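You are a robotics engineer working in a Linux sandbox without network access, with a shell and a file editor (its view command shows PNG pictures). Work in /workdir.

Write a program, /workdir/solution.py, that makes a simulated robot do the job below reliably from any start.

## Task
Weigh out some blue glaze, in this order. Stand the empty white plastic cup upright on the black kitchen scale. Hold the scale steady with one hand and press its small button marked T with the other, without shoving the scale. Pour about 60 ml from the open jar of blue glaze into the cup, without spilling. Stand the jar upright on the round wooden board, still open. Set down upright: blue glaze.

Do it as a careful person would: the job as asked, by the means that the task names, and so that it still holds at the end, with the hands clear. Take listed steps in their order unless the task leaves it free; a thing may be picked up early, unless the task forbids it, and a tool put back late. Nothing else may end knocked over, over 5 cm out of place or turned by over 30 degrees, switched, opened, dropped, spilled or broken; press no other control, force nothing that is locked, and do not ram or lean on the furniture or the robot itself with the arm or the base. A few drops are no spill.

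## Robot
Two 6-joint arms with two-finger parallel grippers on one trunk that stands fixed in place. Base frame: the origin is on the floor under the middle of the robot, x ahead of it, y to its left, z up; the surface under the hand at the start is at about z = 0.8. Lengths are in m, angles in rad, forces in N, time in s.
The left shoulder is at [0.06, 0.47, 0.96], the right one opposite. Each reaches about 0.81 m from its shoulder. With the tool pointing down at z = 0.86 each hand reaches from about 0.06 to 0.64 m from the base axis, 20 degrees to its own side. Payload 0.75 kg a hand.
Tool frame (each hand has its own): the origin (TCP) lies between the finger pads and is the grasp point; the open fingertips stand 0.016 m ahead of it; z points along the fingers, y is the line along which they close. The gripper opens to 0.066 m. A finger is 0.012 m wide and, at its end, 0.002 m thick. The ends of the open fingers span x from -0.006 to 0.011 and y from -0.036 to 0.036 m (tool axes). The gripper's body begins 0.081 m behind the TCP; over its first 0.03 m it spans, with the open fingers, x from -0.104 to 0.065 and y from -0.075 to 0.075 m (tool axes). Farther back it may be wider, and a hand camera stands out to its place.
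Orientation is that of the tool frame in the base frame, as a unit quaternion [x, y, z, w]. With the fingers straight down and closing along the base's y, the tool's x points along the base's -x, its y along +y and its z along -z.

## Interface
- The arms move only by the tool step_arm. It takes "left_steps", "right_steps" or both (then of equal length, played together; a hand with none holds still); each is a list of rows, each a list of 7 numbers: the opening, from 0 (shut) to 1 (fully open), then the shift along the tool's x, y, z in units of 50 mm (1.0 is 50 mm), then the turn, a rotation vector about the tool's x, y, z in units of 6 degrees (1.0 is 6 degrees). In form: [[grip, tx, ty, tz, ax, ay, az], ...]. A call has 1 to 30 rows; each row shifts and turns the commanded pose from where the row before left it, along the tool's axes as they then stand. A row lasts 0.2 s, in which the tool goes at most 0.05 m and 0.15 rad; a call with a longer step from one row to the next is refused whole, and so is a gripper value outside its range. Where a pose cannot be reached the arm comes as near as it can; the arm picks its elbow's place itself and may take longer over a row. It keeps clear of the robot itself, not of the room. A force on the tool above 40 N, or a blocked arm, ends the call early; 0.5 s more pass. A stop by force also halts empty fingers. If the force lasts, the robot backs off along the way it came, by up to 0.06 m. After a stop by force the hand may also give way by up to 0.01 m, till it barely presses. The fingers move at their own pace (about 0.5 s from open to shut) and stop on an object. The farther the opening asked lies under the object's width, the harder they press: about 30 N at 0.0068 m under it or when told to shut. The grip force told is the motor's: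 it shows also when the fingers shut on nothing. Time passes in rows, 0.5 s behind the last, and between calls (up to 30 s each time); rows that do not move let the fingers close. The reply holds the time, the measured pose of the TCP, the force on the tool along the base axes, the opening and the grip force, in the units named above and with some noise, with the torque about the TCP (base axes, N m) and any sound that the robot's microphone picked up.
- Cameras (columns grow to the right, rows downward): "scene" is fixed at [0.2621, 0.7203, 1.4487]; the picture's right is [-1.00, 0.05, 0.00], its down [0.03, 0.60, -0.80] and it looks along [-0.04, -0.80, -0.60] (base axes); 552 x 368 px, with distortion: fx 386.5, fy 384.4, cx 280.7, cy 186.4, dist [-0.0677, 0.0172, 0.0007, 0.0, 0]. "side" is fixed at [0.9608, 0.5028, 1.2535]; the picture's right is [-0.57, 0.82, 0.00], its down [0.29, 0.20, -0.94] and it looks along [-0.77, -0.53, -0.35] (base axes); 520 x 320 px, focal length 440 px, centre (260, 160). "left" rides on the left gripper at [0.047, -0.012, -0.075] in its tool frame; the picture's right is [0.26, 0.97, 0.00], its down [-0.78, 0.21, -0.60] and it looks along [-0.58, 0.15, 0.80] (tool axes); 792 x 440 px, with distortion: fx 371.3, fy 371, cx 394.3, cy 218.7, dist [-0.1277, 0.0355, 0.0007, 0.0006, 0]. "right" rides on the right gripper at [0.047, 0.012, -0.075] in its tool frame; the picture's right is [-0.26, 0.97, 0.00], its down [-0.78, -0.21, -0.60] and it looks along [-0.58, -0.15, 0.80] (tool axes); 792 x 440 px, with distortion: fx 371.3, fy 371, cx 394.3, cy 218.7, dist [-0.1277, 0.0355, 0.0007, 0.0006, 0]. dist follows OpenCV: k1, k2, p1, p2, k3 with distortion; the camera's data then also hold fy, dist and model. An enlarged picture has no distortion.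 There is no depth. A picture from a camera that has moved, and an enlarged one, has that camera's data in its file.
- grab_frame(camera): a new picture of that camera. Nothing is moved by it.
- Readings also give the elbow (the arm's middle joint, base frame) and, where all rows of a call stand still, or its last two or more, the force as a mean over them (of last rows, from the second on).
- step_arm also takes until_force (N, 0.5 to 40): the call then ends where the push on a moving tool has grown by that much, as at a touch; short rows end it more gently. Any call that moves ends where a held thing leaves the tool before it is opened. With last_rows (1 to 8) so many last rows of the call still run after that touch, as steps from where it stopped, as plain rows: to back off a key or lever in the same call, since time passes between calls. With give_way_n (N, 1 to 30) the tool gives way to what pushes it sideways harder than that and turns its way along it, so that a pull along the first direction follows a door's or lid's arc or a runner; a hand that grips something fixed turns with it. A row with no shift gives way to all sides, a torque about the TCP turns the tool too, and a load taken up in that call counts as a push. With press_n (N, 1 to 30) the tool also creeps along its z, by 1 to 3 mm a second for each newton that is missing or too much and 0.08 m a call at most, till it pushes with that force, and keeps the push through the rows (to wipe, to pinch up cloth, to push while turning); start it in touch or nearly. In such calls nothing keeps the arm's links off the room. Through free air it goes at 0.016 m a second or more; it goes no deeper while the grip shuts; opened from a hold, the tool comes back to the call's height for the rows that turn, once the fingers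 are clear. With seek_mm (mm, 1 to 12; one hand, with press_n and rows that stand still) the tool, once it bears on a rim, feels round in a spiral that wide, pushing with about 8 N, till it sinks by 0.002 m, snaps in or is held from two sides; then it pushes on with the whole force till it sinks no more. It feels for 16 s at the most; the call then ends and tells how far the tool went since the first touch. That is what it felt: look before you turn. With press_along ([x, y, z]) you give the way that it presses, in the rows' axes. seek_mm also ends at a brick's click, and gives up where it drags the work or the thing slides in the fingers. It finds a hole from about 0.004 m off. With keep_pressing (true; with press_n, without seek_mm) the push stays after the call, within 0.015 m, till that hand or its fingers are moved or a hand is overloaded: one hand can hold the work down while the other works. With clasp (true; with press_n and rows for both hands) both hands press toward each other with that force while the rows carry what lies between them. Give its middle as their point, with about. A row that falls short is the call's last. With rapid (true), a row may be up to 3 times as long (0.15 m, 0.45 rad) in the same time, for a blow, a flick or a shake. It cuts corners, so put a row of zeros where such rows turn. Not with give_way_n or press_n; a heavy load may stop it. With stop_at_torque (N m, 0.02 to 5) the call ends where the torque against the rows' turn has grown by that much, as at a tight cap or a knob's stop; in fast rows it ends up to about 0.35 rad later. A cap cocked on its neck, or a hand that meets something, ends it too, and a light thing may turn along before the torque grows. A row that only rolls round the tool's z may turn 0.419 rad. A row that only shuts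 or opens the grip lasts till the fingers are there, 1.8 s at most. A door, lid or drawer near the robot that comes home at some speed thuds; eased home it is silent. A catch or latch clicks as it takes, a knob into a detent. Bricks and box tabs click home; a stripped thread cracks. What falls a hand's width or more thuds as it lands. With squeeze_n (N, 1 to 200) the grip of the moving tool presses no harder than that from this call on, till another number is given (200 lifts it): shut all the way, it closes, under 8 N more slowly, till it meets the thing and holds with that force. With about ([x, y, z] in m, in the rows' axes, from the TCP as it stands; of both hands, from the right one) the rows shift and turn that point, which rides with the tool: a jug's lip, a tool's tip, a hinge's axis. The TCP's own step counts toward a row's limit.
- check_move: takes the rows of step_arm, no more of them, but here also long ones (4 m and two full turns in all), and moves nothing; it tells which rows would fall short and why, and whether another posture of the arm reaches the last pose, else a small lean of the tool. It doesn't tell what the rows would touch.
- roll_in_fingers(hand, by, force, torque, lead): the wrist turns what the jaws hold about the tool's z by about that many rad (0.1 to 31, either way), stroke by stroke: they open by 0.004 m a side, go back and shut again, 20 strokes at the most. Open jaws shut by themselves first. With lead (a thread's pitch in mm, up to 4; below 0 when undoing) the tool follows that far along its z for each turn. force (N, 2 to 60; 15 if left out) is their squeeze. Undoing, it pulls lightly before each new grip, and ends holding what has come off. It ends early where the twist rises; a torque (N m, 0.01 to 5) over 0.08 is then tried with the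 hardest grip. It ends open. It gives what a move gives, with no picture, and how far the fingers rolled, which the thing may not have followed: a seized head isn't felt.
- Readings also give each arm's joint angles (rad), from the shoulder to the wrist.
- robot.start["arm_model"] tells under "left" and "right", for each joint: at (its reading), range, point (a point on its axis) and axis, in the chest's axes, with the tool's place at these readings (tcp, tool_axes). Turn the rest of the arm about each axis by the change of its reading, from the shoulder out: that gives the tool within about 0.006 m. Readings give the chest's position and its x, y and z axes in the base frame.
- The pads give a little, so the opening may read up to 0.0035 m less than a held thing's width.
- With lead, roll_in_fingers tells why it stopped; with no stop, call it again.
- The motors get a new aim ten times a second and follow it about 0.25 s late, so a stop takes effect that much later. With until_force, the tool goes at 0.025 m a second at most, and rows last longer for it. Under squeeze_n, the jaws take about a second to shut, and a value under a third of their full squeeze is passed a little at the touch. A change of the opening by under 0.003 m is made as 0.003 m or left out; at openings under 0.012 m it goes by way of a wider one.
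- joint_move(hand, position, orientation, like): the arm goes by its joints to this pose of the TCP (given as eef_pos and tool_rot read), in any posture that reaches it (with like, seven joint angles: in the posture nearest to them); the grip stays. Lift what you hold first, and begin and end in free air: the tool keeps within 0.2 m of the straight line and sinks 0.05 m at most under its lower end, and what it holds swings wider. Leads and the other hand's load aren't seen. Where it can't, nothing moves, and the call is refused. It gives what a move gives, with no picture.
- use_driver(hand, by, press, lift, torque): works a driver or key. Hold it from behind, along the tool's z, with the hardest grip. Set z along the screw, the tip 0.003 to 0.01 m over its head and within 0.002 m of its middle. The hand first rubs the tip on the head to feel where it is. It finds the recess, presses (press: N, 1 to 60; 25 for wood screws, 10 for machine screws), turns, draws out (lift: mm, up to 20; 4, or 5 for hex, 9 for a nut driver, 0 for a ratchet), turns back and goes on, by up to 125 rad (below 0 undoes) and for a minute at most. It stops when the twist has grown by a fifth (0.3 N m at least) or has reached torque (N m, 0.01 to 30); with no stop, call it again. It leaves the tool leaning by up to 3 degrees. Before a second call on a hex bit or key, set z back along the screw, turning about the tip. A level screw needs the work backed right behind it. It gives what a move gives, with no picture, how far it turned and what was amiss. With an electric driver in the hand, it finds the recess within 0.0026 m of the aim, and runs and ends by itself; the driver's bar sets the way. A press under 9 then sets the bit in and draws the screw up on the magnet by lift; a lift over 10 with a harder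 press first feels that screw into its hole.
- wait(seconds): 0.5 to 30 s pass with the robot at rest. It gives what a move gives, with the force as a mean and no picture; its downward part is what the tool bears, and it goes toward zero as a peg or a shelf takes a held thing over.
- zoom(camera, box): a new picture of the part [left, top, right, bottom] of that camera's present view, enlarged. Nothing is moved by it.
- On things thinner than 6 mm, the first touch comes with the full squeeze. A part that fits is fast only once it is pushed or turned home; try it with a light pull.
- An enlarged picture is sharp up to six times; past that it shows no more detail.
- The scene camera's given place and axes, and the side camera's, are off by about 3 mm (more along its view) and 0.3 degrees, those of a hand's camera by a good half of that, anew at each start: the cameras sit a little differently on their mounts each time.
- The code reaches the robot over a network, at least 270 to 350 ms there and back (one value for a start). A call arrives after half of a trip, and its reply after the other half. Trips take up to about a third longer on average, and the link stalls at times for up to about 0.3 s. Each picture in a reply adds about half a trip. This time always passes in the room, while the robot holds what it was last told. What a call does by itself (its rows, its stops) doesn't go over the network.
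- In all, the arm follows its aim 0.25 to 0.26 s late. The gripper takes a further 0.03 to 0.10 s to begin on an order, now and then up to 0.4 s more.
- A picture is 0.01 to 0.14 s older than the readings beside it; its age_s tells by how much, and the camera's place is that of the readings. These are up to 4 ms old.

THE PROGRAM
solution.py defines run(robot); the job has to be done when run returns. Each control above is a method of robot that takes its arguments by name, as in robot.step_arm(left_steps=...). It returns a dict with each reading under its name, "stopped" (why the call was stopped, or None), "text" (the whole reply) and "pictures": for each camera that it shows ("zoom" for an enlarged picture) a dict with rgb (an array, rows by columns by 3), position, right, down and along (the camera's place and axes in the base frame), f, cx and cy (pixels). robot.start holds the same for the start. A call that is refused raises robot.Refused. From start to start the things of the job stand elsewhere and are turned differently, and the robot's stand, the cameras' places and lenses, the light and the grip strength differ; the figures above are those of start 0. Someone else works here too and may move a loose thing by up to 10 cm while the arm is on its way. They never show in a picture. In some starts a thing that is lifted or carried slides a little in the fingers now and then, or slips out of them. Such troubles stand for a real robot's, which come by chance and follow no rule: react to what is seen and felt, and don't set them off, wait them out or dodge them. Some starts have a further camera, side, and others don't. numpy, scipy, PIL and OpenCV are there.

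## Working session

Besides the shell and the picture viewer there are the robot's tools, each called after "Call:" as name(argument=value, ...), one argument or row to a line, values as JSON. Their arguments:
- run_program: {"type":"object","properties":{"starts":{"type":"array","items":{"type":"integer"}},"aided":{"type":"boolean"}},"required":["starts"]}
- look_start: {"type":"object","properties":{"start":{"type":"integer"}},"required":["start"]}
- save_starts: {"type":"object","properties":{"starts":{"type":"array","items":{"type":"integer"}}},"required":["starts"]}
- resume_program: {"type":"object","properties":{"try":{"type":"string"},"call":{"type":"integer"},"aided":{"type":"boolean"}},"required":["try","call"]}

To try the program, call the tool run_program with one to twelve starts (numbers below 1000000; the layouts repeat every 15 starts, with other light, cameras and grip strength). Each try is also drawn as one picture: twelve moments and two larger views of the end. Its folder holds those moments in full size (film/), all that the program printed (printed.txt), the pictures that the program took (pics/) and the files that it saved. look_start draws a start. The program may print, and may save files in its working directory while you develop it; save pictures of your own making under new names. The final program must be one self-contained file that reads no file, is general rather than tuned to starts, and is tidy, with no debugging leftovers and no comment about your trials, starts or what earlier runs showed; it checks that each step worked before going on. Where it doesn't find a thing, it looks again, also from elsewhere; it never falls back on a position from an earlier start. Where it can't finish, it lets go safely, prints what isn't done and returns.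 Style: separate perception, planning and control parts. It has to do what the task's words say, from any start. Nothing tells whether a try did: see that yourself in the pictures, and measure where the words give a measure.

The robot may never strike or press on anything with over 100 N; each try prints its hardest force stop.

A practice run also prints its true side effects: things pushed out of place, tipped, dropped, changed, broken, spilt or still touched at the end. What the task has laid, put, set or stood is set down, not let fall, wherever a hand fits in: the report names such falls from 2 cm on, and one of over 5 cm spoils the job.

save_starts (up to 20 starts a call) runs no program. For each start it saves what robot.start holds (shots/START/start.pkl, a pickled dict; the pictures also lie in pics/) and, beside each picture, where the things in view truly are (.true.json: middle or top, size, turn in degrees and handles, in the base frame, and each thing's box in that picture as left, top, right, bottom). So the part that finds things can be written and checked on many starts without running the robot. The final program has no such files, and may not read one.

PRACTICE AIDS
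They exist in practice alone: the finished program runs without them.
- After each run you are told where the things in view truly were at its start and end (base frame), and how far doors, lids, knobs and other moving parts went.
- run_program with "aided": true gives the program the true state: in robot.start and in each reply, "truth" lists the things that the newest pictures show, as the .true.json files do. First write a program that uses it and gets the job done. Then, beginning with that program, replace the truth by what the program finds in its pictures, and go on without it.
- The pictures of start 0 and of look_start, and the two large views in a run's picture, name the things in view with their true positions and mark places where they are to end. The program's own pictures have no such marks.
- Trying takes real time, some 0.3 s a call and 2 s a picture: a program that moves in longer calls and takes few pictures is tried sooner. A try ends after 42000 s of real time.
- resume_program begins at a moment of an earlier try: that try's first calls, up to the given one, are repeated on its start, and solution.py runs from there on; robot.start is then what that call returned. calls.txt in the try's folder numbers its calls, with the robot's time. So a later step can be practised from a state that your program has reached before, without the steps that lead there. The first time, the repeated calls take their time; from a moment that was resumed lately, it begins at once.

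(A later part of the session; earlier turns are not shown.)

```bash
cd /workdir; cat src/b_perception.py
```

```text
# ======================================================================================
# Perception
# ======================================================================================

# Short pieces of a thing's edges in its own frame, running anticlockwise in the picture.
# polarity: 1 where it is brighter outside, -1 where darker, 0 where either may be;
# blur: how far off the seen edge may lie, in metres.
Edges = namedtuple("Edges", "points tangents polarity blur")


def pick(edges, which):
    return Edges(*(field[which] for field in edges))


def join(parts):
    return Edges(*map(np.concatenate, zip(*parts)))


def trace(loop, spacing, polarity, blur=0.0004):
    """Evenly spaced edge pieces along a closed polygon."""
    sides = np.roll(loop, -1, axis=0) - loop
    lengths = np.linalg.norm(sides, axis=1)
    starts = np.cumsum(lengths) - lengths
    ways = np.arange(spacing / 2, lengths.sum(), spacing)
    index = np.searchsorted(starts, ways, side="right") - 1
    tangents = unit(sides[index])
    points = loop[index] + tangents * (ways - starts[index])[:, None]
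    return Edges(points, tangents, np.full(len(ways), polarity), np.full(len(ways), blur))


def silhouette(hull, eye):
    """The points of a convex body that form its outline when seen from the eye."""
    along = unit(hull.mean(0) - eye)
    right = unit(np.cross(along, UP + 1e-3))
    local = (hull - eye) @ np.array([right, np.cross(right, along), along]).T
    flat = (1000 * local[:, :2] / np.maximum(local[:, 2:], 1e-3)).astype(np.float32)
    return hull[cv2.convexHull(flat, clockwise=False, returnPoints=False)[:, 0]]


def seen_through_mouth(edges, eye, radius):
    share = eye[2] / (eye[2] - edges.points[:, 2:])
    crossings = eye + share * (edges.points - eye)
    return pick(edges, np.linalg.norm(crossings[:, :2], axis=1) < radius)


def facing(edges, eye):
    outward = np.cross(edges.tangents, UP)
    return pick(edges, (outward * unit(eye - edges.points)).sum(1) > 0.03)


def edges_of(name, eye):
    """The edges that a thing shows to an eye, which is given in the thing's frame."""
    shape = SHAPES[name]
    outline = trace(silhouette(shape.hull, eye), 0.004 if name in VESSELS else 0.007, 0)
    on_floor = outline.points[:, 2] < 0.005 - shape.height
    outline.blur[on_floor] = 0.0015
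    if name == "board":
        return outline
    if name == "scale":
        return join([outline, trace(DISPLAY_OUTLINE, 0.003, -1, 0.0002)])
    parts = [pick(outline, outline.points[:, 2] < -0.004)]
    if name == "cup":
        floor = trace(ring(0.030, -0.072), 0.005, 1, 0.0015)
        parts += [trace(ring(0.039, 0), 0.003, 0, 0.0008), seen_through_mouth(floor, eye, 0.035)]
    else:
        neck = trace(ring(0.0295, -0.019), 0.004, 1, 0.0006)
        parts += [trace(ring(0.0322, 0), 0.005, 0), trace(ring(0.0295, 0), 0.004, 1),
                  seen_through_mouth(neck, eye, 0.027),
                  facing(trace(ring(0.0320, -0.015), 0.004, -1), eye),
                  facing(trace(ring(0.0344, -0.0167), 0.004, 1), eye)]
    return join(parts)


class View:
    """One picture with the data of its camera."""

    def __init__(self, camera, picture):
        self.camera = camera
        self.rgb = np.asarray(picture["rgb"], np.float32)
        self.size = np.array(self.rgb.shape[1::-1])
        self.pose = frame_of(picture["position"], [picture[k] for k in ("right", "down", "along")])
        self.focal = np.array([picture["f"], picture.get("fy", picture["f"])])
        self.centre = np.array([picture["cx"], picture["cy"]])
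        self.distortion = np.array(picture.get("dist", np.zeros(5)), float)
        self.free = None
        self._slopes = {}

    def pixels(self, points):
        """Where points of the camera's frame appear."""
        x, y = np.moveaxis(points[..., :2] / np.maximum(points[..., 2:], 1e-3), -1, 0)
        k1, k2, p1, p2, k3 = self.distortion
        r2 = np.minimum(x * x + y * y, 4)
        gain = 1 + r2 * (k1 + r2 * (k2 + r2 * k3))
        bent = np.stack([x * gain + 2 * p1 * x * y + p2 * (r2 + 2 * x * x),
                         y * gain + 2 * p2 * x * y + p1 * (r2 + 2 * y * y)], axis=-1)
        return bent * self.focal + self.centre

    def project(self, edges, in_camera):
        """Pixels of the edge pieces, and their outward normals in the picture."""
        pixels = self.pixels(carry(in_camera, edges.points))
        ahead = self.pixels(carry(in_camera, edges.points + 1e-4 * edges.tangents))
        return pixels, unit((ahead - pixels)[..., ::-1] * [-1, 1])

    def inside(self, pixels, border=4):
        return ((pixels > border) & (pixels < self.size - 1 - border)).all(-1)

    def mask_out(self, pose, spheres):
        """Note which parts of the table are behind the spheres."""
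        cells = np.stack(np.meshgrid(*(np.arange(1.5, n, 4) for n in self.size)), axis=-1)
        matrix = np.c_[np.diag([*self.focal, 0])[:, :2], [*self.centre, 1]]
        flat = cv2.undistortPoints(cells.reshape(-1, 1, 2), matrix, self.distortion)[:, 0]
        rays = np.c_[flat, np.ones(len(flat))] @ pose[:3, :3].T
        ranges = (pose[2, 3] - TABLE) / np.maximum(-rays[:, 2:], 0.1)
        covered = hidden(place(pose), place(pose) + rays * ranges, spheres)
        self.free = ~covered.reshape(cells.shape[:2])

    def visible(self, pixels):
        cells = np.clip(pixels, 0, self.size - 5).astype(int) // 4
        return self.inside(pixels) & self.free[cells[..., 1], cells[..., 0]]

    def blue_share(self, outline):
        """How much of what lies within these pixels is blue."""
        within = np.zeros(self.rgb.shape[:2], np.uint8)
        cv2.fillConvexPoly(within, cv2.convexHull(outline.astype(np.int32)), 1)
        red, _, blue = self.rgb[within > 0].T
        return np.sum(blue + 15 > 1.28 * (red + 15)) / max(len(red), 1)

    def grey(self, name):
        return np.exp(np.log(self.rgb + 20) @ np.float32(SHAPES[name].colour))

    def slopes(self, name, blur):
        """Direction of the brightness slope at each pixel: length 1 at clear edges, else less."""
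        blur = 0.8 * 1.3 ** round(np.log(max(blur / 0.8, 1)) / np.log(1.3))
        if (name, blur) not in self._slopes:
            smooth = cv2.GaussianBlur(np.log(self.grey(name)), (0, 0), blur)
            slope = np.dstack(np.gradient(smooth)[::-1])
            strength = np.linalg.norm(slope, axis=2, keepdims=True)
            floor = max(SHAPES[name].faintest / (2.5 * blur), np.median(strength[::4, ::4]))
            self._slopes[name, blur] = slope / np.hypot(strength, floor)
        return self._slopes[name, blur]

    def agreement(self, name, edges, pixels, normals, blur):
        """For each edge piece: near 1 if the picture has such an edge there, 0 if unseen."""
        cells = np.clip(pixels + 0.5, 0, self.size - 1).astype(int)
        slope = self.slopes(name, blur)[cells[..., 1], cells[..., 0]]
        across = (slope * normals).sum(-1)
        either = 2 * across ** 2 - (slope ** 2).sum(-1)
        signed = either.clip(0) * np.sign(across) * edges.polarity
        return np.where(edges.polarity == 0, either, signed) * self.visible(pixels)

    def nearest_edges(self, name, polarity, pixels, normals, window):
        """Distance along each normal to the picture's edge, and whether there is one."""
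        steps = np.arange(-window, window + 0.01, 0.5)
        beside = np.multiply.outer([-1.5, 0, 1.5], normals[:, ::-1] * [1, -1])
        spots = (pixels + beside)[:, :, None] + steps[:, None] * normals[:, None]
        grey = cv2.GaussianBlur(self.grey(name), (0, 0), 0.7)
        profiles = map_coordinates(grey, [spots[..., 1], spots[..., 0]], order=1, mode="nearest")
        profiles = profiles.mean(0)
        slope = np.gradient(profiles, 0.5, axis=1)
        slope = np.where(polarity[:, None] == 0, np.abs(slope), slope * polarity[:, None])
        peaks = np.zeros_like(slope)
        peaks[:, 1:-1] = slope[:, 1:-1] * (slope[:, 1:-1] > np.maximum(slope[:, :-2], slope[:, 2:]))
        best = (np.sqrt(peaks.clip(0)) * np.exp(-0.5 * (steps / window) ** 2)).argmax(1).clip(1)
        before, peak, after = (slope[np.arange(len(best)), best + k] for k in (-1, 0, 1))
        fine = 0.25 * (after - before) / np.maximum(2 * peak - before - after, 1e-6)
        clear = peaks[np.arange(len(best)), best] > SHAPES[name].faintest * profiles.mean(1) / 5
        return steps[best] + fine.clip(-0.25, 0.25), clear


def read_display(view, in_camera):
    """The grams that the scale shows, from 0 to 99, or None where they cannot be read."""
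    cells = np.array([[[".-+#".index(c) for c in digit] for digit in line.split()]
                      for line in DIGITS.strip().splitlines()], np.float32)
    glyphs = [cv2.resize(cells[:, digit], None, fx=3, fy=3) for digit in range(10)]
    across, up = np.meshgrid(np.arange(-14.5, 15), -np.arange(-20.5, 21))
    window = np.stack([across, up, 0 * up], axis=-1) * DIGIT_CELL / 3 + DISPLAY + NUMBER_MIDDLE
    grey = view.grey("scale")

    def ink_at(slot):
        pixels = view.pixels(carry(in_camera, window + [slot * DIGIT_PITCH, 0, 0]))
        patch = map_coordinates(grey, [pixels[..., 1], pixels[..., 0]], order=1)
        return -cv2.GaussianBlur(patch, (0, 0), 1)

    def digit_at(slot):
        ink = ink_at(slot)
        fits = [cv2.matchTemplate(ink, glyph, cv2.TM_CCOEFF_NORMED).max() for glyph in glyphs]
        second, best = np.sort(fits)[-2:]
        return int(np.argmax(fits)) if best > 0.82 and 1 - second > 1.5 * (1 - best) else None

    tens, ones = digit_at(-0.5), digit_at(0.5)
    if tens and ones is not None:
        return 10 * tens + ones
    blank_before = ink_at(-1)[8:-8, 8:-8].std() < 0.3 * ink_at(0).std()
    return digit_at(0) if blank_before else None


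class Tracker:
    """Kalman filter over the errors of arms and cameras and the poses of the things.

    It is fed by fitting the things' edges to pictures. A held thing rides on its hand.
    """

    JOINT_ERROR = np.array([2.0, 1.2, 1.5, 4.0, 2.5, 3.5]) * DEG
    JOINT_PLAY = np.array([0.12, 0.15, 0.2, 0.3, 0.3, 0.3]) * DEG
    HAND_MOUNT = np.array([0.002] * 3 + [0.2 * DEG] * 3)
    FIXED_MOUNT = np.array([0.003, 0.003, 0.006] + [0.3 * DEG] * 3)
    JUST_FOUND = np.array([0.008, 0.008, 0.0005, 0.002, 0.002, 4 * DEG])
    NUDGED = np.array([0.0008, 0.0008, 0, 0, 0, 0.2 * DEG])
    GRIPPED = np.array([0.0015, 0.0015, 0.0015, 1.5 * DEG, 1.5 * DEG, 1.5 * DEG])
    SLID = np.array([0.0015, 0.0002, 0.002, 0.3 * DEG, 3 * DEG, 0.5 * DEG])
    SLID_FAR = np.array([0.004, 0.001, 0.008, 4 * DEG, 6 * DEG, 1 * DEG])
    # Scores of a fit. A held thing is partly hidden and cannot be far off, so less will do.
    PLAUSIBLE, CONVINCING_IF_HELD, CONVINCING, SURE, BEYOND_DOUBT = 0.2, 0.36, 0.47, 0.5, 0.7

    def __init__(self, arms, fixed_cameras):
        self.arms = arms
        errors = {camera: self.FIXED_MOUNT for camera in fixed_cameras}
        for side in SIDES:
            errors.update({side: self.HAND_MOUNT, side + " joints": self.JOINT_ERROR,
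                           side + " play": self.JOINT_PLAY})
        errors.update({name: np.zeros(6) for name in SHAPES})
        self.part = {key: slice(6 * k, 6 * k + 6) for k, key in enumerate(errors)}
        self.state = np.zeros(6 * len(errors))
        self.covariance = np.diag(np.concatenate(list(errors.values())) ** 2)
        self.anchor, self.holder = {}, {}
        self.cup_is_empty = True
        self.last_looked = {side: arms[side].angles for side in SIDES}
        self.random = np.random.default_rng(0)

    # ---- present estimates; a stack of states gives a stack of poses

    def _get(self, key, state):
        return (self.state if state is None else state)[..., self.part[key]]

    def _correction(self, key, state):
        values = self._get(key, state)
        return frame(values[..., :3], values[..., 3:])

    def offsets(self, side, state=None):
        """True joint angles less their readings."""
        return self._get(side + " joints", state) + self._get(side + " play", state)

    def angles(self, side, state=None):
        return self.arms[side].angles + self.offsets(side, state)

    def tool(self, side, state=None):
        return self.arms[side].kinematics.pose(self.angles(side, state))

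    def spheres(self, side):
        return self.arms[side].kinematics.spheres(self.angles(side), self.arms[side].gap)

    def camera(self, name, told, state=None):
        """True pose of a camera whose pose is told as given."""
        if name in SIDES:
            told = self.tool(name, state) @ np.linalg.inv(self.arms[name].pose) @ told
        return told @ self._correction(name, state)

    def thing(self, name, state=None):
        if name in self.holder:
            return self.tool(self.holder[name], state) @ self.in_hand(name, state)
        return self.anchor[name] @ self._correction(name, state)

    def in_hand(self, name, state=None):
        return self._correction(name, state) @ self.anchor[name]

    def grip_on(self, name):
        """The tool's pose in the frame of the vessel that it holds."""
        return np.linalg.inv(self.in_hand(name))

    def is_slipping(self, name):
        """Whether only the very fingertips still hold a vessel."""
        return carry(self.grip_on(name), FINGERTIP[None])[0, 2] > -0.008

    def vessels(self, ignore=()):
        """The spheres of the known vessels."""
        names = [name for name in VESSELS if name in self.anchor and name not in ignore]
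        return np.vstack([NO_SPHERES] + [vessel_spheres(name, self.thing(name)) for name in names])

    def blockers(self, camera):
        """The arms' spheres as they stand in a camera's way, with a margin."""
        parts = [grown(np.delete(self.spheres(side), CAMERA_SPHERE, axis=0), 0.0015)
                 if side == camera else grown(self.spheres(side), 0.006) for side in SIDES]
        return np.vstack(parts)

    def unhidden(self, name, eye, points):
        """Which points of a thing are not behind one of the other vessels."""
        return ~hidden(eye, points, grown(self.vessels([name]), 0.002))

    # ---- changes that are known without looking

    def _restart(self, name, anchor, spread):
        self.anchor[name] = anchor
        part = self.part[name]
        self.state[part] = self.covariance[part, :] = self.covariance[:, part] = 0
        self._loosen(name, spread)

    def _loosen(self, key, spread):
        self.covariance[self.part[key], self.part[key]] += np.diag(np.square(spread))

    def stands_at(self, name, pose):
        self.holder.pop(name, None)
        self._restart(name, pose, self.JUST_FOUND)

    def picked_up(self, name, side, pose):
        self._restart(name, np.linalg.inv(self.tool(side)) @ pose, self.GRIPPED)
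        self.holder[name] = side

    def let_go(self, name):
        """The thing is taken to stand upright under where it was held."""
        foot = foot_of(name, self.thing(name))
        self.stands_at(name, standing(name, foot, floor=self.floor_at(foot)))
< truncated lines 314-365 >
...one, 2)) for name, edges in shown.items()}
        centres, width = np.zeros((1, len(state))), 1.2
        for count in (5000, 1500, 1000, 600, 600, 600, 600):
            draws = centres[np.arange(count) % len(centres)]
            draws[len(centres):] += width * self.random.normal(size=draws.shape)[len(centres):]
            states = state + draws @ root.T
            spread, total = [], 0
            projected = {name: view.project(edges, self.in_camera(view, name, states))
                         for name, edges in shown.items() if len(edges.points)}
            if not projected:
                return state
            for pixels, _ in projected.values():
                spread.append(np.median(np.abs(pixels[::len(centres)] - pixels[0]).max(-1)))
            if max(spread) < 2:
                break
            for name, (pixels, normals) in projected.items():
                blur = np.clip(max(spread) / 5, 1.5, 7)
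                total = total + view.agreement(name, shown[name], pixels, normals, blur).sum(-1)
            centres, width = draws[np.argsort(-total)[:12]], width * 0.45
        return state + centres[0] @ root.T

    def _fit(self, view, names):
        """State and covariance after the picture, by an iterated robust Kalman update."""
        state, covariance = self._align_roughly(view, names, self.state), self.covariance
        step, identity = 1e-5, np.eye(len(state))
        for window in (6, 4, 3, 2, 2):
            information, pull = np.zeros_like(identity), np.zeros(len(state))
            for name in names:
                edges, _, scale = self._showing(view, name, state)
                if len(edges.points) < 10:
                    continue
                in_camera = self.in_camera(view, name, np.vstack([state, state + step * identity]))
                pixels, normals = view.project(edges, in_camera[0])
                moved = view.pixels(carry(in_camera[1:], edges.points))
                jacobian = ((moved - pixels) * normals).sum(-1).T / step
                distance, clear = view.nearest_edges(name, edges.polarity, pixels, normals,
                                                     round(window * max(1, scale / 1500)))
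                noise = np.hypot(0.4, edges.blur * scale)
                weight = clear / (noise ** 2 + (2 * distance / window) ** 2 * 2) / 6
                information += jacobian.T @ (weight[:, None] * jacobian)
                pull += jacobian.T @ (weight * (distance + jacobian @ (state - self.state)))
            covariance = np.linalg.solve(identity + self.covariance @ information, self.covariance)
            state = self.state + covariance @ pull
        return state, (covariance + covariance.T) / 2

    def observe(self, view, names):
        """Refine the estimates by a picture. Returns the things that it shows where expected."""
        self._let_time_pass(names)
        names = [name for name in names if self.score(view, name, self.state) is not None]
        needed = {name: self.CONVINCING_IF_HELD if name in self.holder else self.CONVINCING
                  for name in names}
        while names:
            state, covariance = self._fit(view, names)
            merit = {name: max(self.score(view, name, each) or 0 for each in (state, self.state))
                     - needed[name] for name in names}
            worst = min(names, key=merit.get)
            if merit[worst] > 0:
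                self.state, self.covariance = state, covariance
                break
            names.remove(worst)
        return names

    def observe_grip(self, view, name):
        """Take note if the holding hand's own picture shows that a vessel has slid far.

        From so near the fit is rough, and is left to the other cameras to refine.
        """
        before, expected = self.memory(), self.in_hand(name)
        self._loosen(name, self.SLID_FAR)
        state = self._fit(view, [name])[0]
        seen, score = self.in_hand(name, state), self.score(view, name, state) or 0
        self.recall(before)
        shift = np.linalg.norm(middle_of(name, seen) - middle_of(name, expected))
        if score > self.SURE and shift > 0.009:
            self._restart(name, seen, 2 * self.GRIPPED)

    # ---- searching

    def _candidates(self, view, name, area, floor):
        """Poses in an area at which the picture looks most like the thing, best first."""
        camera = self.camera(view.camera, view.pose)
        step = 0.005 if name in VESSELS else 0.008
        tile = np.array([[x, y, 0] for x in range(-6, 6) for y in range(-6, 6)]) * step
        middles = itertools.product(*(np.arange(low + 6 * step, high + 6 * step, 12 * step)
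                                      for low, high in area.T))
        yaws = np.arange(0, np.pi, 6 * DEG) if name == "scale" else [0.0]
        found = []
        for middle, yaw in itertools.product(middles, yaws):
            in_camera = np.linalg.inv(camera) @ standing(name, middle, yaw, floor)
            scale = view.focal[0] / max(in_camera[2, 3], 0.05)
            if not view.inside(view.pixels(place(in_camera)), -0.1 * scale):
                continue
            edges = edges_of(name, place(np.linalg.inv(in_camera)))
            if name == "scale":
                edges = pick(edges, np.flatnonzero(edges.polarity == 0)[::2])
            points = carry(in_camera, edges.points) + (tile @ camera[:3, :3])[:, None]
            pixels, normals = view.pixels(points), view.project(edges, in_camera)[1]
            total = view.agreement(name, edges, pixels, normals, 0.45 * step * scale).sum(-1)
            merit = total / (0.75 * view.visible(pixels).sum(-1) + 0.25 * len(edges.points))
            merit[(middle + tile[:, :2] > area[1]).any(-1)] = 0
            found.append((merit.max(), middle + tile[merit.argmax(), :2], yaw))
        best = []
        for _, position, yaw in sorted(found, key=lambda entry: -entry[0]):
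            if all(np.linalg.norm(position - other) > 0.015 for other, _ in best):
                best.append((position, yaw))
        ends = (0, np.pi) if name == "scale" else (0,)
        return [standing(name, position, yaw + end, floor)
                for position, yaw in best[:4] for end in ends]

    def _floors(self, name, area):
        """The heights at which a thing may stand in an area, each with its part of the area."""
        floors = [(TABLE, area)]
        for support in SUPPORTS if name in VESSELS else ():
            if support in self.anchor:
                middle = place(self.thing(support))[:2]
                low, high = np.maximum(area[0], middle - 0.11), np.minimum(area[1], middle + 0.11)
                floors.append((TABLE + SHAPES[support].height, np.array([low, high])))
        return floors

    def floor_at(self, point):
        """The height of the scale, the board or the table under a point."""
        return TABLE + sum(SHAPES[name].height for name in SUPPORTS
                           if name in self.anchor and lies_over(name, self.thing(name), point))

    def is_over(self, name, support):
        """Whether a vessel is well within the room on the scale or the board."""
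        local = place(np.linalg.inv(self.thing(support)) @ self.thing(name)) - SUPPORTS[support]
        return np.linalg.norm(local[:2]) < 0.045

    def _is_possible(self, view, name):
        """A vessel stands on what is under it, is not the other one, and has the right colour."""
        if name not in VESSELS:
            return True
        foot = foot_of(name, self.thing(name))
        others = [foot_of(other, self.thing(other))
                  for other in VESSELS if other != name and other in self.anchor]
        outline = view.pixels(carry(self.in_camera(view, name), SHAPES[name].hull))
        blue = view.blue_share(outline) > 0.012
        return (abs(foot[2] - self.floor_at(foot)) < 0.004
                and all(np.linalg.norm(foot - other) > 0.06 for other in others)
                and (blue if name == "jar" else not (blue and self.cup_is_empty)))

    def memory(self):
        return self.state.copy(), self.covariance.copy(), dict(self.anchor)

    def recall(self, memory):
        self.state, self.covariance, self.anchor = (item.copy() for item in memory)

    def guesses(self, view, name, area):
        """Where in an area a picture seems to show a standing thing, as memories, best first."""
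        before, found = self.memory(), []
        for floor, part in self._floors(name, area):
            for pose in self._candidates(view, name, part, floor):
                self.stands_at(name, pose)
                self.state, self.covariance = self._fit(view, [name])
                score = self.score(view, name, self.state) or 0
                if score > self.PLAUSIBLE and self._is_possible(view, name):
                    found.append((score, self.memory()))
                self.recall(before)
        return [memory for _, memory in sorted(found, key=lambda entry: -entry[0])]

    def settle_ends(self, view):
        """The scale's outline is the same both ways round: keep the way that its display fits."""
        before, scores = self.memory(), []
        both_ways = self.thing("scale") @ spin(2, np.array([0, np.pi]))
        for pose in both_ways:
            self.stands_at("scale", pose)
            scores.append(self.score(view, "scale", self._fit(view, ["scale"])[0]) or 0)
            self.recall(before)
        if scores[1] > max(scores[0] + 0.1, self.SURE):
            self.stands_at("scale", both_ways[1])


class Eyes:
    """Takes the pictures and keeps the tracker up to date with them."""

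    def __init__(self, robot, arms):
        self.robot, self.arms = robot, arms
        self.lenses = {camera: View(camera, picture)
                       for camera, picture in robot.start["pictures"].items()}
        self.fixed = [camera for camera in self.lenses if camera not in SIDES]
        self.mounts = {side: np.linalg.inv(arms[side].pose) @ self.lenses[side].pose
                       for side in SIDES}
        self.tracker = Tracker(arms, self.fixed)

    def _pose(self, camera):
        if camera in SIDES:
            return self.tracker.camera(camera, self.arms[camera].pose @ self.mounts[camera])
        return self.tracker.camera(camera, self.lenses[camera].pose)

    def share_in_view(self, camera, pose, points, blockers):
        """How many of the points a camera at this pose would see."""
        lens = self.lenses[camera]
        inside = lens.inside(lens.pixels(carry(np.linalg.inv(pose), points)), border=12)
        return (inside & ~hidden(place(pose), points, blockers)).mean(-1)

    def _in_view(self, camera, name, points):
        """The share of these points of a thing that a camera sees as it stands."""
        pose, points = self._pose(camera), carry(self.tracker.thing(name), points)
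        unhidden = self.tracker.unhidden(name, place(pose), points)
        if not unhidden.any():
            return 0
        blockers = self.tracker.blockers(camera)
        return unhidden.mean() * self.share_in_view(camera, pose, points[unhidden], blockers)

    def _view(self, camera, picture):
        view = View(camera, picture)
        view.mask_out(self.tracker.camera(camera, view.pose), self.tracker.blockers(camera))
        return view

    def _whole(self, camera):
        return self._view(camera, self.robot.grab_frame(camera=camera)["pictures"][camera])

    def _enlarged(self, camera, name, points):
        """A picture of the part of a camera's view that holds these points of a thing."""
        lens = self.lenses[camera]
        in_camera = np.linalg.inv(self._pose(camera)) @ self.tracker.thing(name)
        pixels = lens.pixels(carry(in_camera, points)).clip(0, lens.size)
        share = ((np.ptp(pixels, axis=0) * 0.6 + 8) / lens.size).max()
        half = lens.size * np.clip(share, 0.085, 0.5)
        middle = np.clip((pixels.min(0) + pixels.max(0)) / 2, half, lens.size - half)
        box = [int(round(edge)) for edge in (*(middle - half), *(middle + half))]
        return self._view(camera, self.robot.zoom(camera=camera, box=box)["pictures"]["zoom"])

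    def _refine(self, view):
        """Refine all that a picture shows. Returns the things that are where expected."""
        held = self.tracker.held_by(view.camera)
        return self.tracker.observe(view, [name for name in self.tracker.anchor if name != held])

    def studies_scale(self, side):
        """Whether a hand's camera that has all of the scale in view makes it out."""
        view = self._whole(side)
        self.tracker.settle_ends(view)
        return "scale" in self._refine(view)

    def study_grip(self, name):
        self.tracker.observe_grip(self._whole(self.tracker.holder[name]), name)

    def view_on(self, camera, name):
        """The share of a thing's edges that a camera can be asked about."""
        if name == self.tracker.held_by(camera):
            return 0
        eye = place(np.linalg.inv(self.tracker.thing(name)) @ self._pose(camera))
        return self._in_view(camera, name, edges_of(name, eye).points)

    def confirms(self, camera, name):
        """Whether a camera shows a thing where it is expected."""
        if self.view_on(camera, name) < 0.15:
            return False
        if camera in SIDES:
            return name in self._refine(self._whole(camera))
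        view = self._enlarged(camera, name, SHAPES[name].hull)
        return name in self.tracker.observe(view, [name])

    def any_confirms(self, cameras, name):
        """Whether one camera confirms a thing's place before two with a good view deny it."""
        denials = 0
        for camera in cameras:
            if denials < 2 and self.confirms(camera, name):
                return True
            denials += self.view_on(camera, name) > 0.5
        return False

    def search(self, camera, name, area):
        """Look for a thing all over an area, and compare the finds in enlarged pictures."""
        tracker = self.tracker
        best, best_score = tracker.memory(), tracker.SURE
        for guess in tracker.guesses(self._whole(camera), name, area)[:6]:
            tracker.recall(guess)
            view = self._enlarged(camera, name, SHAPES[name].hull)
            score = tracker.observe(view, [name]) and tracker.score(view, name, tracker.state)
            if score and score > best_score:
                best, best_score = tracker.memory(), score
            if best_score > tracker.BEYOND_DOUBT:
                break
        tracker.recall(best)
        return best_score > tracker.SURE

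    def grams(self, camera):
        """What the scale shows, or None if this camera cannot read it."""
        if self._in_view(camera, "scale", DISPLAY_OUTLINE) < 0.9:
            return None
        view = self._enlarged(camera, "scale", DISPLAY + ring(0.04, 0))
        if not self.tracker.observe(view, ["scale"]):
            return None
        return read_display(view, self.tracker.in_camera(view, "scale"))
```

```bash
cd /workdir; cat src/a_geometry.py src/d_control.py
```

```text
"""Weigh out glaze with a two-armed robot.

The cup goes on the scale, the scale is steadied and tared, 60 ml are poured while the
display is read, and the jar is stood on the round board.

Parts: geometry, known shapes, kinematics, perception, planning, control, the job.
Poses are 4 x 4 matrices in the base frame; most functions take stacks of them.
"""
import itertools
from collections import namedtuple

import cv2
import numpy as np
from scipy.ndimage import map_coordinates
from scipy.spatial.transform import Rotation


class Trouble(Exception):
    """A step of the job did not work; it may be tried again."""


class NoWay(Trouble):
    """The planner has found no safe pose or way."""


# ======================================================================================
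# Geometry
# ======================================================================================

UP = np.array([0.0, 0.0, 1.0])
DEG = np.pi / 180
NO_SPHERES = np.zeros((0, 4))


def unit(vectors):
    return vectors / (np.linalg.norm(vectors, axis=-1, keepdims=True) + 1e-12)


def heading(angle):
    """Level unit vector at this azimuth."""
    return np.stack([np.cos(angle), np.sin(angle), np.zeros_like(angle)], axis=-1)


def frame(shift=(0, 0, 0), turn=(0, 0, 0)):
    """Pose from a position and a rotation vector."""
    shift, turn = np.broadcast_arrays(np.asarray(shift, float), np.asarray(turn, float))
    pose = np.zeros(shift.shape[:-1] + (4, 4))
    matrices = Rotation.from_rotvec(turn.reshape(-1, 3).copy()).as_matrix()
    pose[..., :3, :3] = matrices.reshape(turn.shape + (3,))
    pose[..., :3, 3] = shift
    pose[..., 3, 3] = 1
    return pose


def frame_of(origin, axes):
    """Pose from a position and its three axes."""
    pose = frame(origin)
    pose[:3, :3] = Rotation.from_matrix(np.transpose(axes)).as_matrix()
    return pose


def spin(axis, angle):
    """Turn about the x (0), y (1) or z (2) axis."""
    return frame(turn=np.multiply.outer(angle, np.eye(3)[axis]))


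def place(pose):
    return pose[..., :3, 3]


def turn_of(pose):
    return Rotation.from_matrix(pose[..., :3, :3]).as_rotvec()


def tilt_of(pose):
    return np.arccos(np.clip(pose[..., 2, 2], -1, 1))


def raised(pose, height):
    return frame(np.multiply.outer(height, UP)) @ pose


def carry(pose, points):
    """Points (n x 3) of a frame, in the frame's parent."""
    return points @ np.swapaxes(pose[..., :3, :3], -1, -2) + place(pose)[..., None, :]


def blend(first, last, shares):
    """Poses on the straight way from one pose to another."""
    turns = np.outer(shares, turn_of(np.linalg.inv(first) @ last))
    poses = first @ frame(turn=turns)
    poses[:, :3, 3] = place(first) + np.outer(shares, place(last) - place(first))
    return poses


def grid(*ranges):
    """All combinations of the values, one flat array for each range."""
    return [values.ravel() for values in np.meshgrid(*ranges, indexing="ij")]


def all_round(count):
    return np.arange(count) * 2 * np.pi / count


def ring(radius, height, count=60):
    return radius * heading(all_round(count)) + height * UP


def rounded_rectangle(width, length, corner, height):
    arcs = []
    for quarter, (x, y) in enumerate([(1, 1), (-1, 1), (-1, -1), (1, -1)]):
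        middle = [x * (width / 2 - corner), y * (length / 2 - corner), height]
        arcs.append(middle + corner * heading((quarter + np.linspace(0, 1, 6)) * np.pi / 2))
    return np.vstack(arcs)


def with_radius(centres, radius):
    """Spheres as rows of x, y, z and radius."""
    radii = np.broadcast_to(radius, centres.shape[:-1])
    return np.concatenate([centres, radii[..., None]], axis=-1)


def grown(spheres, margin):
    return spheres + [0, 0, 0, margin]


def apart(spheres, others):
    """Least distance between two sets of spheres."""
    ours, theirs = spheres[..., :, None, :], others[..., None, :, :]
    distances = np.linalg.norm(ours[..., :3] - theirs[..., :3], axis=-1)
    return (distances - ours[..., 3] - theirs[..., 3]).min((-2, -1), initial=np.inf)


def hidden(eye, targets, spheres):
    """Which of the targets lie behind one of the spheres."""
    rays = targets - eye[..., None, :]
    ranges = np.linalg.norm(rays, axis=-1, keepdims=True)
    centres = spheres[..., :3] - eye[..., None, :]
    along = unit(rays) @ np.swapaxes(centres, -1, -2)
    spare = (centres ** 2).sum(-1) - spheres[..., 3] ** 2
    return ((along > 0) & (along < ranges) & (along ** 2 > spare[..., None, :])).any(-1)


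# ======================================================================================
# Known shapes. A thing's frame lies in the middle of its top, z up.
# ======================================================================================

TABLE = 0.8
WORK_AREA = np.array([[0.17, -0.58], [0.58, 0.50]])

# The glaze weighs about a gram a millilitre.
TARGET_GRAMS, TOLERANCE_GRAMS = 60, 6

# hull: points round the outside; colour: powers of red, green and blue that bring it out;
# faintest: least relative contrast of its edges; radius, rim: a vessel's widest and its rim's.
Shape = namedtuple("Shape", "height hull colour faintest radius rim", defaults=[None, None])
SCALE_TOP = rounded_rectangle(0.17, 0.22, 0.018, -0.0005)
SHAPES = {
    "scale": Shape(height=0.018, colour=(0.3, 0.5, 0.2), faintest=0.08,
                   hull=np.vstack([SCALE_TOP, SCALE_TOP - 0.0045 * UP])),
    "board": Shape(height=0.008, colour=(-0.7, 0.0, 1.0), faintest=0.05,
                   hull=np.vstack([ring(0.1145, -0.001), ring(0.1145, -0.007)])),
    "cup": Shape(height=0.075, colour=(0.3, 0.5, 0.2), faintest=0.03, radius=0.040, rim=0.0385,
                 hull=np.vstack([ring(0.0395, 0), ring(0.031, -0.074)])),
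    "jar": Shape(height=0.083, colour=(0.7, 0.3, 0.0), faintest=0.08, radius=0.038, rim=0.0305,
                 hull=np.vstack([ring(0.032, 0), ring(0.038, -0.027), ring(0.038, -0.079)])),
}
VESSELS = ("cup", "jar")

# What a vessel is stood on, and the middle of the room that there is for it.
SUPPORTS = {"scale": np.array([0.0, 0.018, 0.0]), "board": np.zeros(3)}

# Places on the scale. Only the strip beside the display can be pressed without being weighed.
DISPLAY = np.array([0.0, -0.087, 0.0])
DISPLAY_SIZE = np.array([0.0607, 0.025])
BUTTON = np.array([0.055, -0.087, 0.003])
STEADY_SPOT = np.array([-0.062, -0.090, 0.0])
DISPLAY_OUTLINE = rounded_rectangle(*DISPLAY_SIZE, 0.0002, 0.0) + DISPLAY

# The display's digits, in cells of 1.5 mm.
DIGITS = """
........ ....-... ...--... ...-.... ........ ........ ...--... .------. ...--... ...--...
.-+##+-. ..+##-.. .-####-. .-###+-. ...-##-. .######. .-####-. +######- .+####-. .-###+-.
.+#++#+. .####-.. -##--##. -##-+##. ...+##+. -#+----. .+#--##. -----##- -#+--##. -##-+#+.
-#+..+#- -+.+#-.. -+-..+#- -+-..##. ..-#+#+. -#+..... -#+..-.. ....-#+. -#+..+#- +#+..+#-
-#+..+#- ...+#-.. .....##. ....-#+. ..#+-#-. -#+++-.. +#----.. ....+#.. -#+.-##. +#-..+#-
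-#-..+#- ...+#-.. ....+#+. ..-##+-. .++.-#-. -#####+. +#+###+. ...-#-.. .-####-. -#+..##-
-#-..+#- ...+#-.. ..-+#+.. ..-+##-. -#-.-#-. -+-..+#- +#+.-##- ...##... -##-+#+. .+#####-
-#-..+#- ...+#-.. .-##-... .....+#- ##+-+#+- .....+#- +#-..+#- ..-#+... +#-..+#- ..-+-+#-
-#+..+#. ...+#-.. .##-.... ++-..+#- +######+ -+-..+#- -#+..+#- ..+#-... +#-..+#- .--..+#.
.+#--#+. .--##+-- +##++++- -#+-+##. ....-#-. -#+-+##. .##--##. ..##.... -#+--##- -##-+#+.
.-+##+.. -######- +######- .+####-. ....-#-. .+###+-. .-+##+-. ..#+.... .+####-. .-###+..
...--... ........ ........ ...--... ........ ....-... ........ ........ ....-... ...-....
"""
DIGIT_CELL, DIGIT_PITCH, NUMBER_MIDDLE = 0.0015, 0.012, np.array([-0.0096, 0.0022, 0.0])

# The hand as spheres in the tool frame; a finger's y counts from its pad.
FULL_GAP = 0.066
FINGERTIP = np.array([0.0025, 0.0, 0.018])
FINGER = np.array([(7, 1, 13, 5), (-2, 4, 10, 6), (5, 5, 3, 9), (3, 9, -7, 12), (0, 15, -18, 17),
                   (1, 15, -26, 18), (-11, 10, -43, 15), (22, 13, -51, 10), (17, 22, -55, 14),
                   (11, 10, -70, 19)]) / 1000
PALM = np.array([(0, -58, -93, 26), (0, -20, -93, 26), (0, 20, -93, 26), (0, 58, -93, 26),
                 (-82, 0, -112, 32), (-45, 0, -120, 24), (0, 0, -130, 36), (0, 0, -165, 35),
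                 (52, 0, -86, 24)]) / 1000
FINGER_SPHERES = 2 * len(FINGER)
CAMERA_SPHERE = FINGER_SPHERES + len(PALM) - 1


def standing(name, position, yaw=0.0, floor=TABLE):
    """Pose of a thing that stands upright on a surface."""
    top = [position[0], position[1], floor + SHAPES[name].height]
    return frame(top, np.multiply.outer(yaw, UP))


def lies_over(name, pose, point):
    """Whether a point is over the top of the scale or the board."""
    x, y, _ = carry(np.linalg.inv(pose), point[None])[0]
    outline = cv2.convexHull(np.float32(SHAPES[name].hull[:, :2]))
    return cv2.pointPolygonTest(outline, (float(x), float(y)), False) > 0


def foot_of(name, pose):
    return carry(pose, -SHAPES[name].height * UP[None])[..., 0, :]


def middle_of(name, pose):
    return (place(pose) + foot_of(name, pose)) / 2


def vessel_spheres(name, pose):
    """Three rings of spheres that fill a vessel."""
    depths = np.linspace(0.014, SHAPES[name].height - 0.014, 3)
    centres = np.vstack([ring(SHAPES[name].radius - 0.018, -depth, 6) for depth in depths])
    return with_radius(carry(pose, centres), 0.021)


# ======================================================================================
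# Kinematics
# ======================================================================================

SIDES = ("left", "right")
OTHER = {"left": "right", "right": "left"}
JOINTS = [0, 1, 3, 4, 5, 6]


class Kinematics:
    """A six-joint arm with a ball wrist, elbow up."""

    LEAST_BEND = 0.3

    def __init__(self, start, side):
        model = start["arm_model"][side]
        chest = frame_of(start["chest position"], start["chest axes"])
        points = carry(chest, np.array(model["point"])[JOINTS])
        mirrored = np.sign(model["axis"][0][2])
        self.signs = np.array([mirrored, 1, 1, mirrored, 1, mirrored])
        angles = self.from_readings(model["at"])
        self.limits = np.sort(self.signs[:, None] * np.array(model["range"])[JOINTS])
        self.shoulder = points[1]
        upper, fore = points[2] - points[1], points[4] - points[2]
        self.upper, self.fore = np.linalg.norm(upper), np.linalg.norm(fore)
        azimuth = np.arctan2(*(upper + fore)[1::-1])
        upper_lean, fore_lean = (np.arctan2(v @ heading(azimuth), v[2]) for v in (upper, fore))
        self.zero = np.zeros(6)
        self.zero[:3] = angles[:3] - [azimuth, upper_lean, fore_lean - upper_lean]
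        self.flange = np.eye(4)
        tool = chest @ frame_of(model["tcp"], model["tool_axes"])
        self.flange = np.linalg.inv(self.pose(angles)) @ tool

    def from_readings(self, readings):
        """The six joint angles, counted the same way round for both arms."""
        return self.signs * np.array(readings)[JOINTS]

    def bend(self, angles):
        """How far the elbow is from being stretched."""
        return angles[..., 2] - self.zero[2]

    def _forearm(self, angles):
        """The elbow's place, and the frame at the wrist whose x runs along the forearm."""
        base, lean, bend = np.moveaxis(angles - self.zero, -1, 0)[:3]
        upper = spin(2, base) @ spin(1, lean - np.pi / 2)
        elbow = self.shoulder + self.upper * upper[..., :3, 0]
        wrist = upper @ spin(1, bend)
        wrist[..., :3, 3] = elbow + self.fore * wrist[..., :3, 0]
        return elbow, wrist

    def pose(self, angles):
        roll, pitch, twist = np.moveaxis(angles, -1, 0)[3:]
        wrist = self._forearm(angles)[1]
        return wrist @ spin(0, roll) @ spin(1, pitch) @ spin(0, twist) @ self.flange

    def solve(self, poses):
        """Joint angles for tool poses; the hand comes as near as it can to what is too far."""
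        wrist = poses @ np.linalg.inv(self.flange)
        reach = place(wrist) - self.shoulder
        length = np.linalg.norm(reach, axis=-1)
        cosine = (length ** 2 - self.upper ** 2 - self.fore ** 2) / (2 * self.upper * self.fore)
        bend = np.arccos(np.clip(cosine, -1, np.cos(self.LEAST_BEND)))
        back = np.arctan2(self.fore * np.sin(bend), self.upper + self.fore * np.cos(bend))
        angles = np.zeros(bend.shape + (6,)) + self.zero
        angles[..., 0] += np.arctan2(reach[..., 1], reach[..., 0])
        angles[..., 1] += np.arctan2(np.hypot(reach[..., 0], reach[..., 1]), reach[..., 2]) - back
        angles[..., 2] += bend
        hand = np.swapaxes(self._forearm(angles)[1], -1, -2)[..., :3, :3] @ wrist[..., :3, :3]
        angles[..., 3] = np.arctan2(hand[..., 1, 0], -hand[..., 2, 0])
        angles[..., 4] = np.arccos(np.clip(hand[..., 0, 0], -1, 1))
        angles[..., 5] = np.arctan2(hand[..., 0, 1], hand[..., 0, 2])
        return angles

    def spheres(self, angles, gap):
        """Fingers, palm, forearm and upper arm as spheres."""
        finger = FINGER + [0, gap / 2, 0, 0]
        hand = np.vstack([finger, finger * [1, -1, 1, 1], PALM])
        elbow, wrist = self._forearm(angles)
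        links = [place(wrist) + share * (elbow - place(wrist)) for share in np.linspace(0, 1, 8)]
        links += [elbow + share * (self.shoulder - elbow) for share in np.linspace(0.2, 1, 5)]
        centres = np.concatenate([carry(self.pose(angles), hand[:, :3]), np.stack(links, -2)], -2)
        return with_radius(centres, np.r_[hand[:, 3], np.full(len(links), 0.038)])


# ======================================================================================
# Control
# ======================================================================================


class Arm:
    """An arm's last readings, and what it was last told."""

    def __init__(self, start, side):
        self.side, self.kinematics = side, Kinematics(start, side)
        self.read(start)
        self.command, self.opening = self.angles, min(self.gap / FULL_GAP, 1.0)
        self.droop = np.zeros(6)

    def read(self, reply):
        self.angles = self.kinematics.from_readings(reply[self.side + "_joint angles"])
        self.pose = self.kinematics.pose(self.angles)
        self.gap = reply[self.side + "_finger_gap"]
        self.is_shut = self.gap < 0.001
        self.lift = reply[self.side + "_wrist_force"][2]


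class Controller:
    """Moves the arms along true joint angles, allowing for their errors and their friction."""

    LAG = np.array([0.12, 0.75, 0.4, 0.25, 0.2, 0.2]) * DEG
    ROW_SHIFT, ROW_TURN, MOST_ROWS = 0.028, 0.10, 30
    FEELING_STEP, FEELING_DEPTH = 0.0025, 0.012

    def __init__(self, robot, arms, tracker):
        self.robot, self.arms, self.tracker = robot, arms, tracker
        self.clicked = False

    def _send(self, side, rows, **options):
        reply = self.robot.step_arm(**{side + "_steps": np.round(rows, 5).tolist()}, **options)
        for arm in self.arms.values():
            arm.read(reply)
        self.clicked = "click" in reply["text"]
        if reply["stopped"] or "out of reach" in reply["text"]:
            self.arms[side].command = self.arms[side].angles
            raise Trouble(f"the {side} arm fell short ({reply['stopped'] or 'out of reach'})")

    def _play(self, side, wanted):
        """One call through these joint readings.

        A joint's aim leads it by its droop, which is learnt, and by its lag in the way it turns.
        """
        arm = self.arms[side]
        before, lead = arm.angles, arm.command - arm.angles
        lag = self.LAG * (1.3 if self.tracker.held_by(side) == "jar" else 1)
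        low, high = np.minimum(arm.droop - lag, lead), np.maximum(arm.droop + lag, lead)
        commands = [arm.command]
        for angles, change in zip(wanted, np.diff(wanted, axis=0, prepend=arm.angles[None])):
            lead = np.clip(lead + 6 * change, low, high)
            commands.append(angles + lead)
        poses = arm.kinematics.pose(np.array(commands))
        steps = np.linalg.inv(poses[:-1]) @ poses[1:]
        openings = np.full(len(steps), arm.opening)
        self._send(side, np.c_[openings, place(steps) / 0.05, turn_of(steps) / (6 * DEG)])
        arm.command = commands[-1]
        pulled = 1.0 * (lead == high) - (lead == low)
        turned = (pulled != 0) & (np.abs(arm.angles - before) > 0.2 * DEG)
        droop = np.clip(arm.command - arm.angles - pulled * lag, -2 * DEG, 2 * DEG)
        arm.droop += 0.5 * turned * (droop - arm.droop)

    def follow(self, side, way, pace=1.0):
        """Go along a way of true joint angles, in legs that start and end gently."""
        kinematics, way = self.arms[side].kinematics, way - self.tracker.offsets(side)
        poses = kinematics.pose(way)
        steps = np.linalg.inv(poses[:-1]) @ poses[1:]
        lengths = np.maximum(np.linalg.norm(place(steps), axis=1) / self.ROW_SHIFT,
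                             np.linalg.norm(turn_of(steps), axis=1) / self.ROW_TURN)
        marks = np.r_[0, np.cumsum(lengths / pace + 1e-6)]
        legs = int(np.ceil(marks[-1] * 1.3 / self.MOST_ROWS))
        count = int(np.ceil(marks[-1] * 1.3 / legs))
        shares = np.arange(1, count + 1) / count
        shares += 0.6 * shares * (1 - shares) * (2 * shares - 1)
        for leg in range(legs):
            at = (leg + shares) * marks[-1] / legs
            self._play(side, np.transpose([np.interp(at, marks, joint) for joint in way.T]))

    def reach(self, side, goal, pace=0.4, tolerance=0.0015):
        """Go straight to a pose, and correct what is left over."""
        kinematics = self.arms[side].kinematics
        for _ in range(3):
            way = kinematics.solve(blend(self.tracker.tool(side), goal, np.linspace(0, 1, 12)))
            if np.linalg.norm(place(kinematics.pose(way[-1]) - goal)) > tolerance:
                raise Trouble(f"the {side} arm does not reach that far")
            if np.abs(np.diff(way, axis=0)).max() > 0.4:
                raise Trouble(f"the {side} arm cannot go straight on")
            self.follow(side, way, pace)
            if np.linalg.norm(place(self.tracker.tool(side) - goal)) < tolerance:
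                break

    def rise(self, side, height, pace=0.4):
        self.reach(side, raised(self.tracker.tool(side), height), pace, np.inf)

    def touch(self, side, pose, force):
        """Lower the hand in small steps till it bears on what is expected at this pose.

        Returns False if it gets too far beyond that without the force growing or a click.
        """
        arm = self.arms[side]
        self.reach(side, raised(pose, 0.012), pace=0.25)
        self.rise(side, -0.005, pace=0.15)
        free = arm.lift
        for _ in range(24):
            self.rise(side, -self.FEELING_STEP)
            if arm.lift - free > force or self.clicked:
                return True
            if self.tracker.tool(side)[2, 3] < pose[2, 3] - self.FEELING_DEPTH:
                break
        return False

    def grip(self, side, gap, **options):
        arm = self.arms[side]
        if options or arm.opening != gap / FULL_GAP:
            arm.opening = gap / FULL_GAP
            self._send(side, [[arm.opening, 0, 0, 0, 0, 0, 0]], **options)
```

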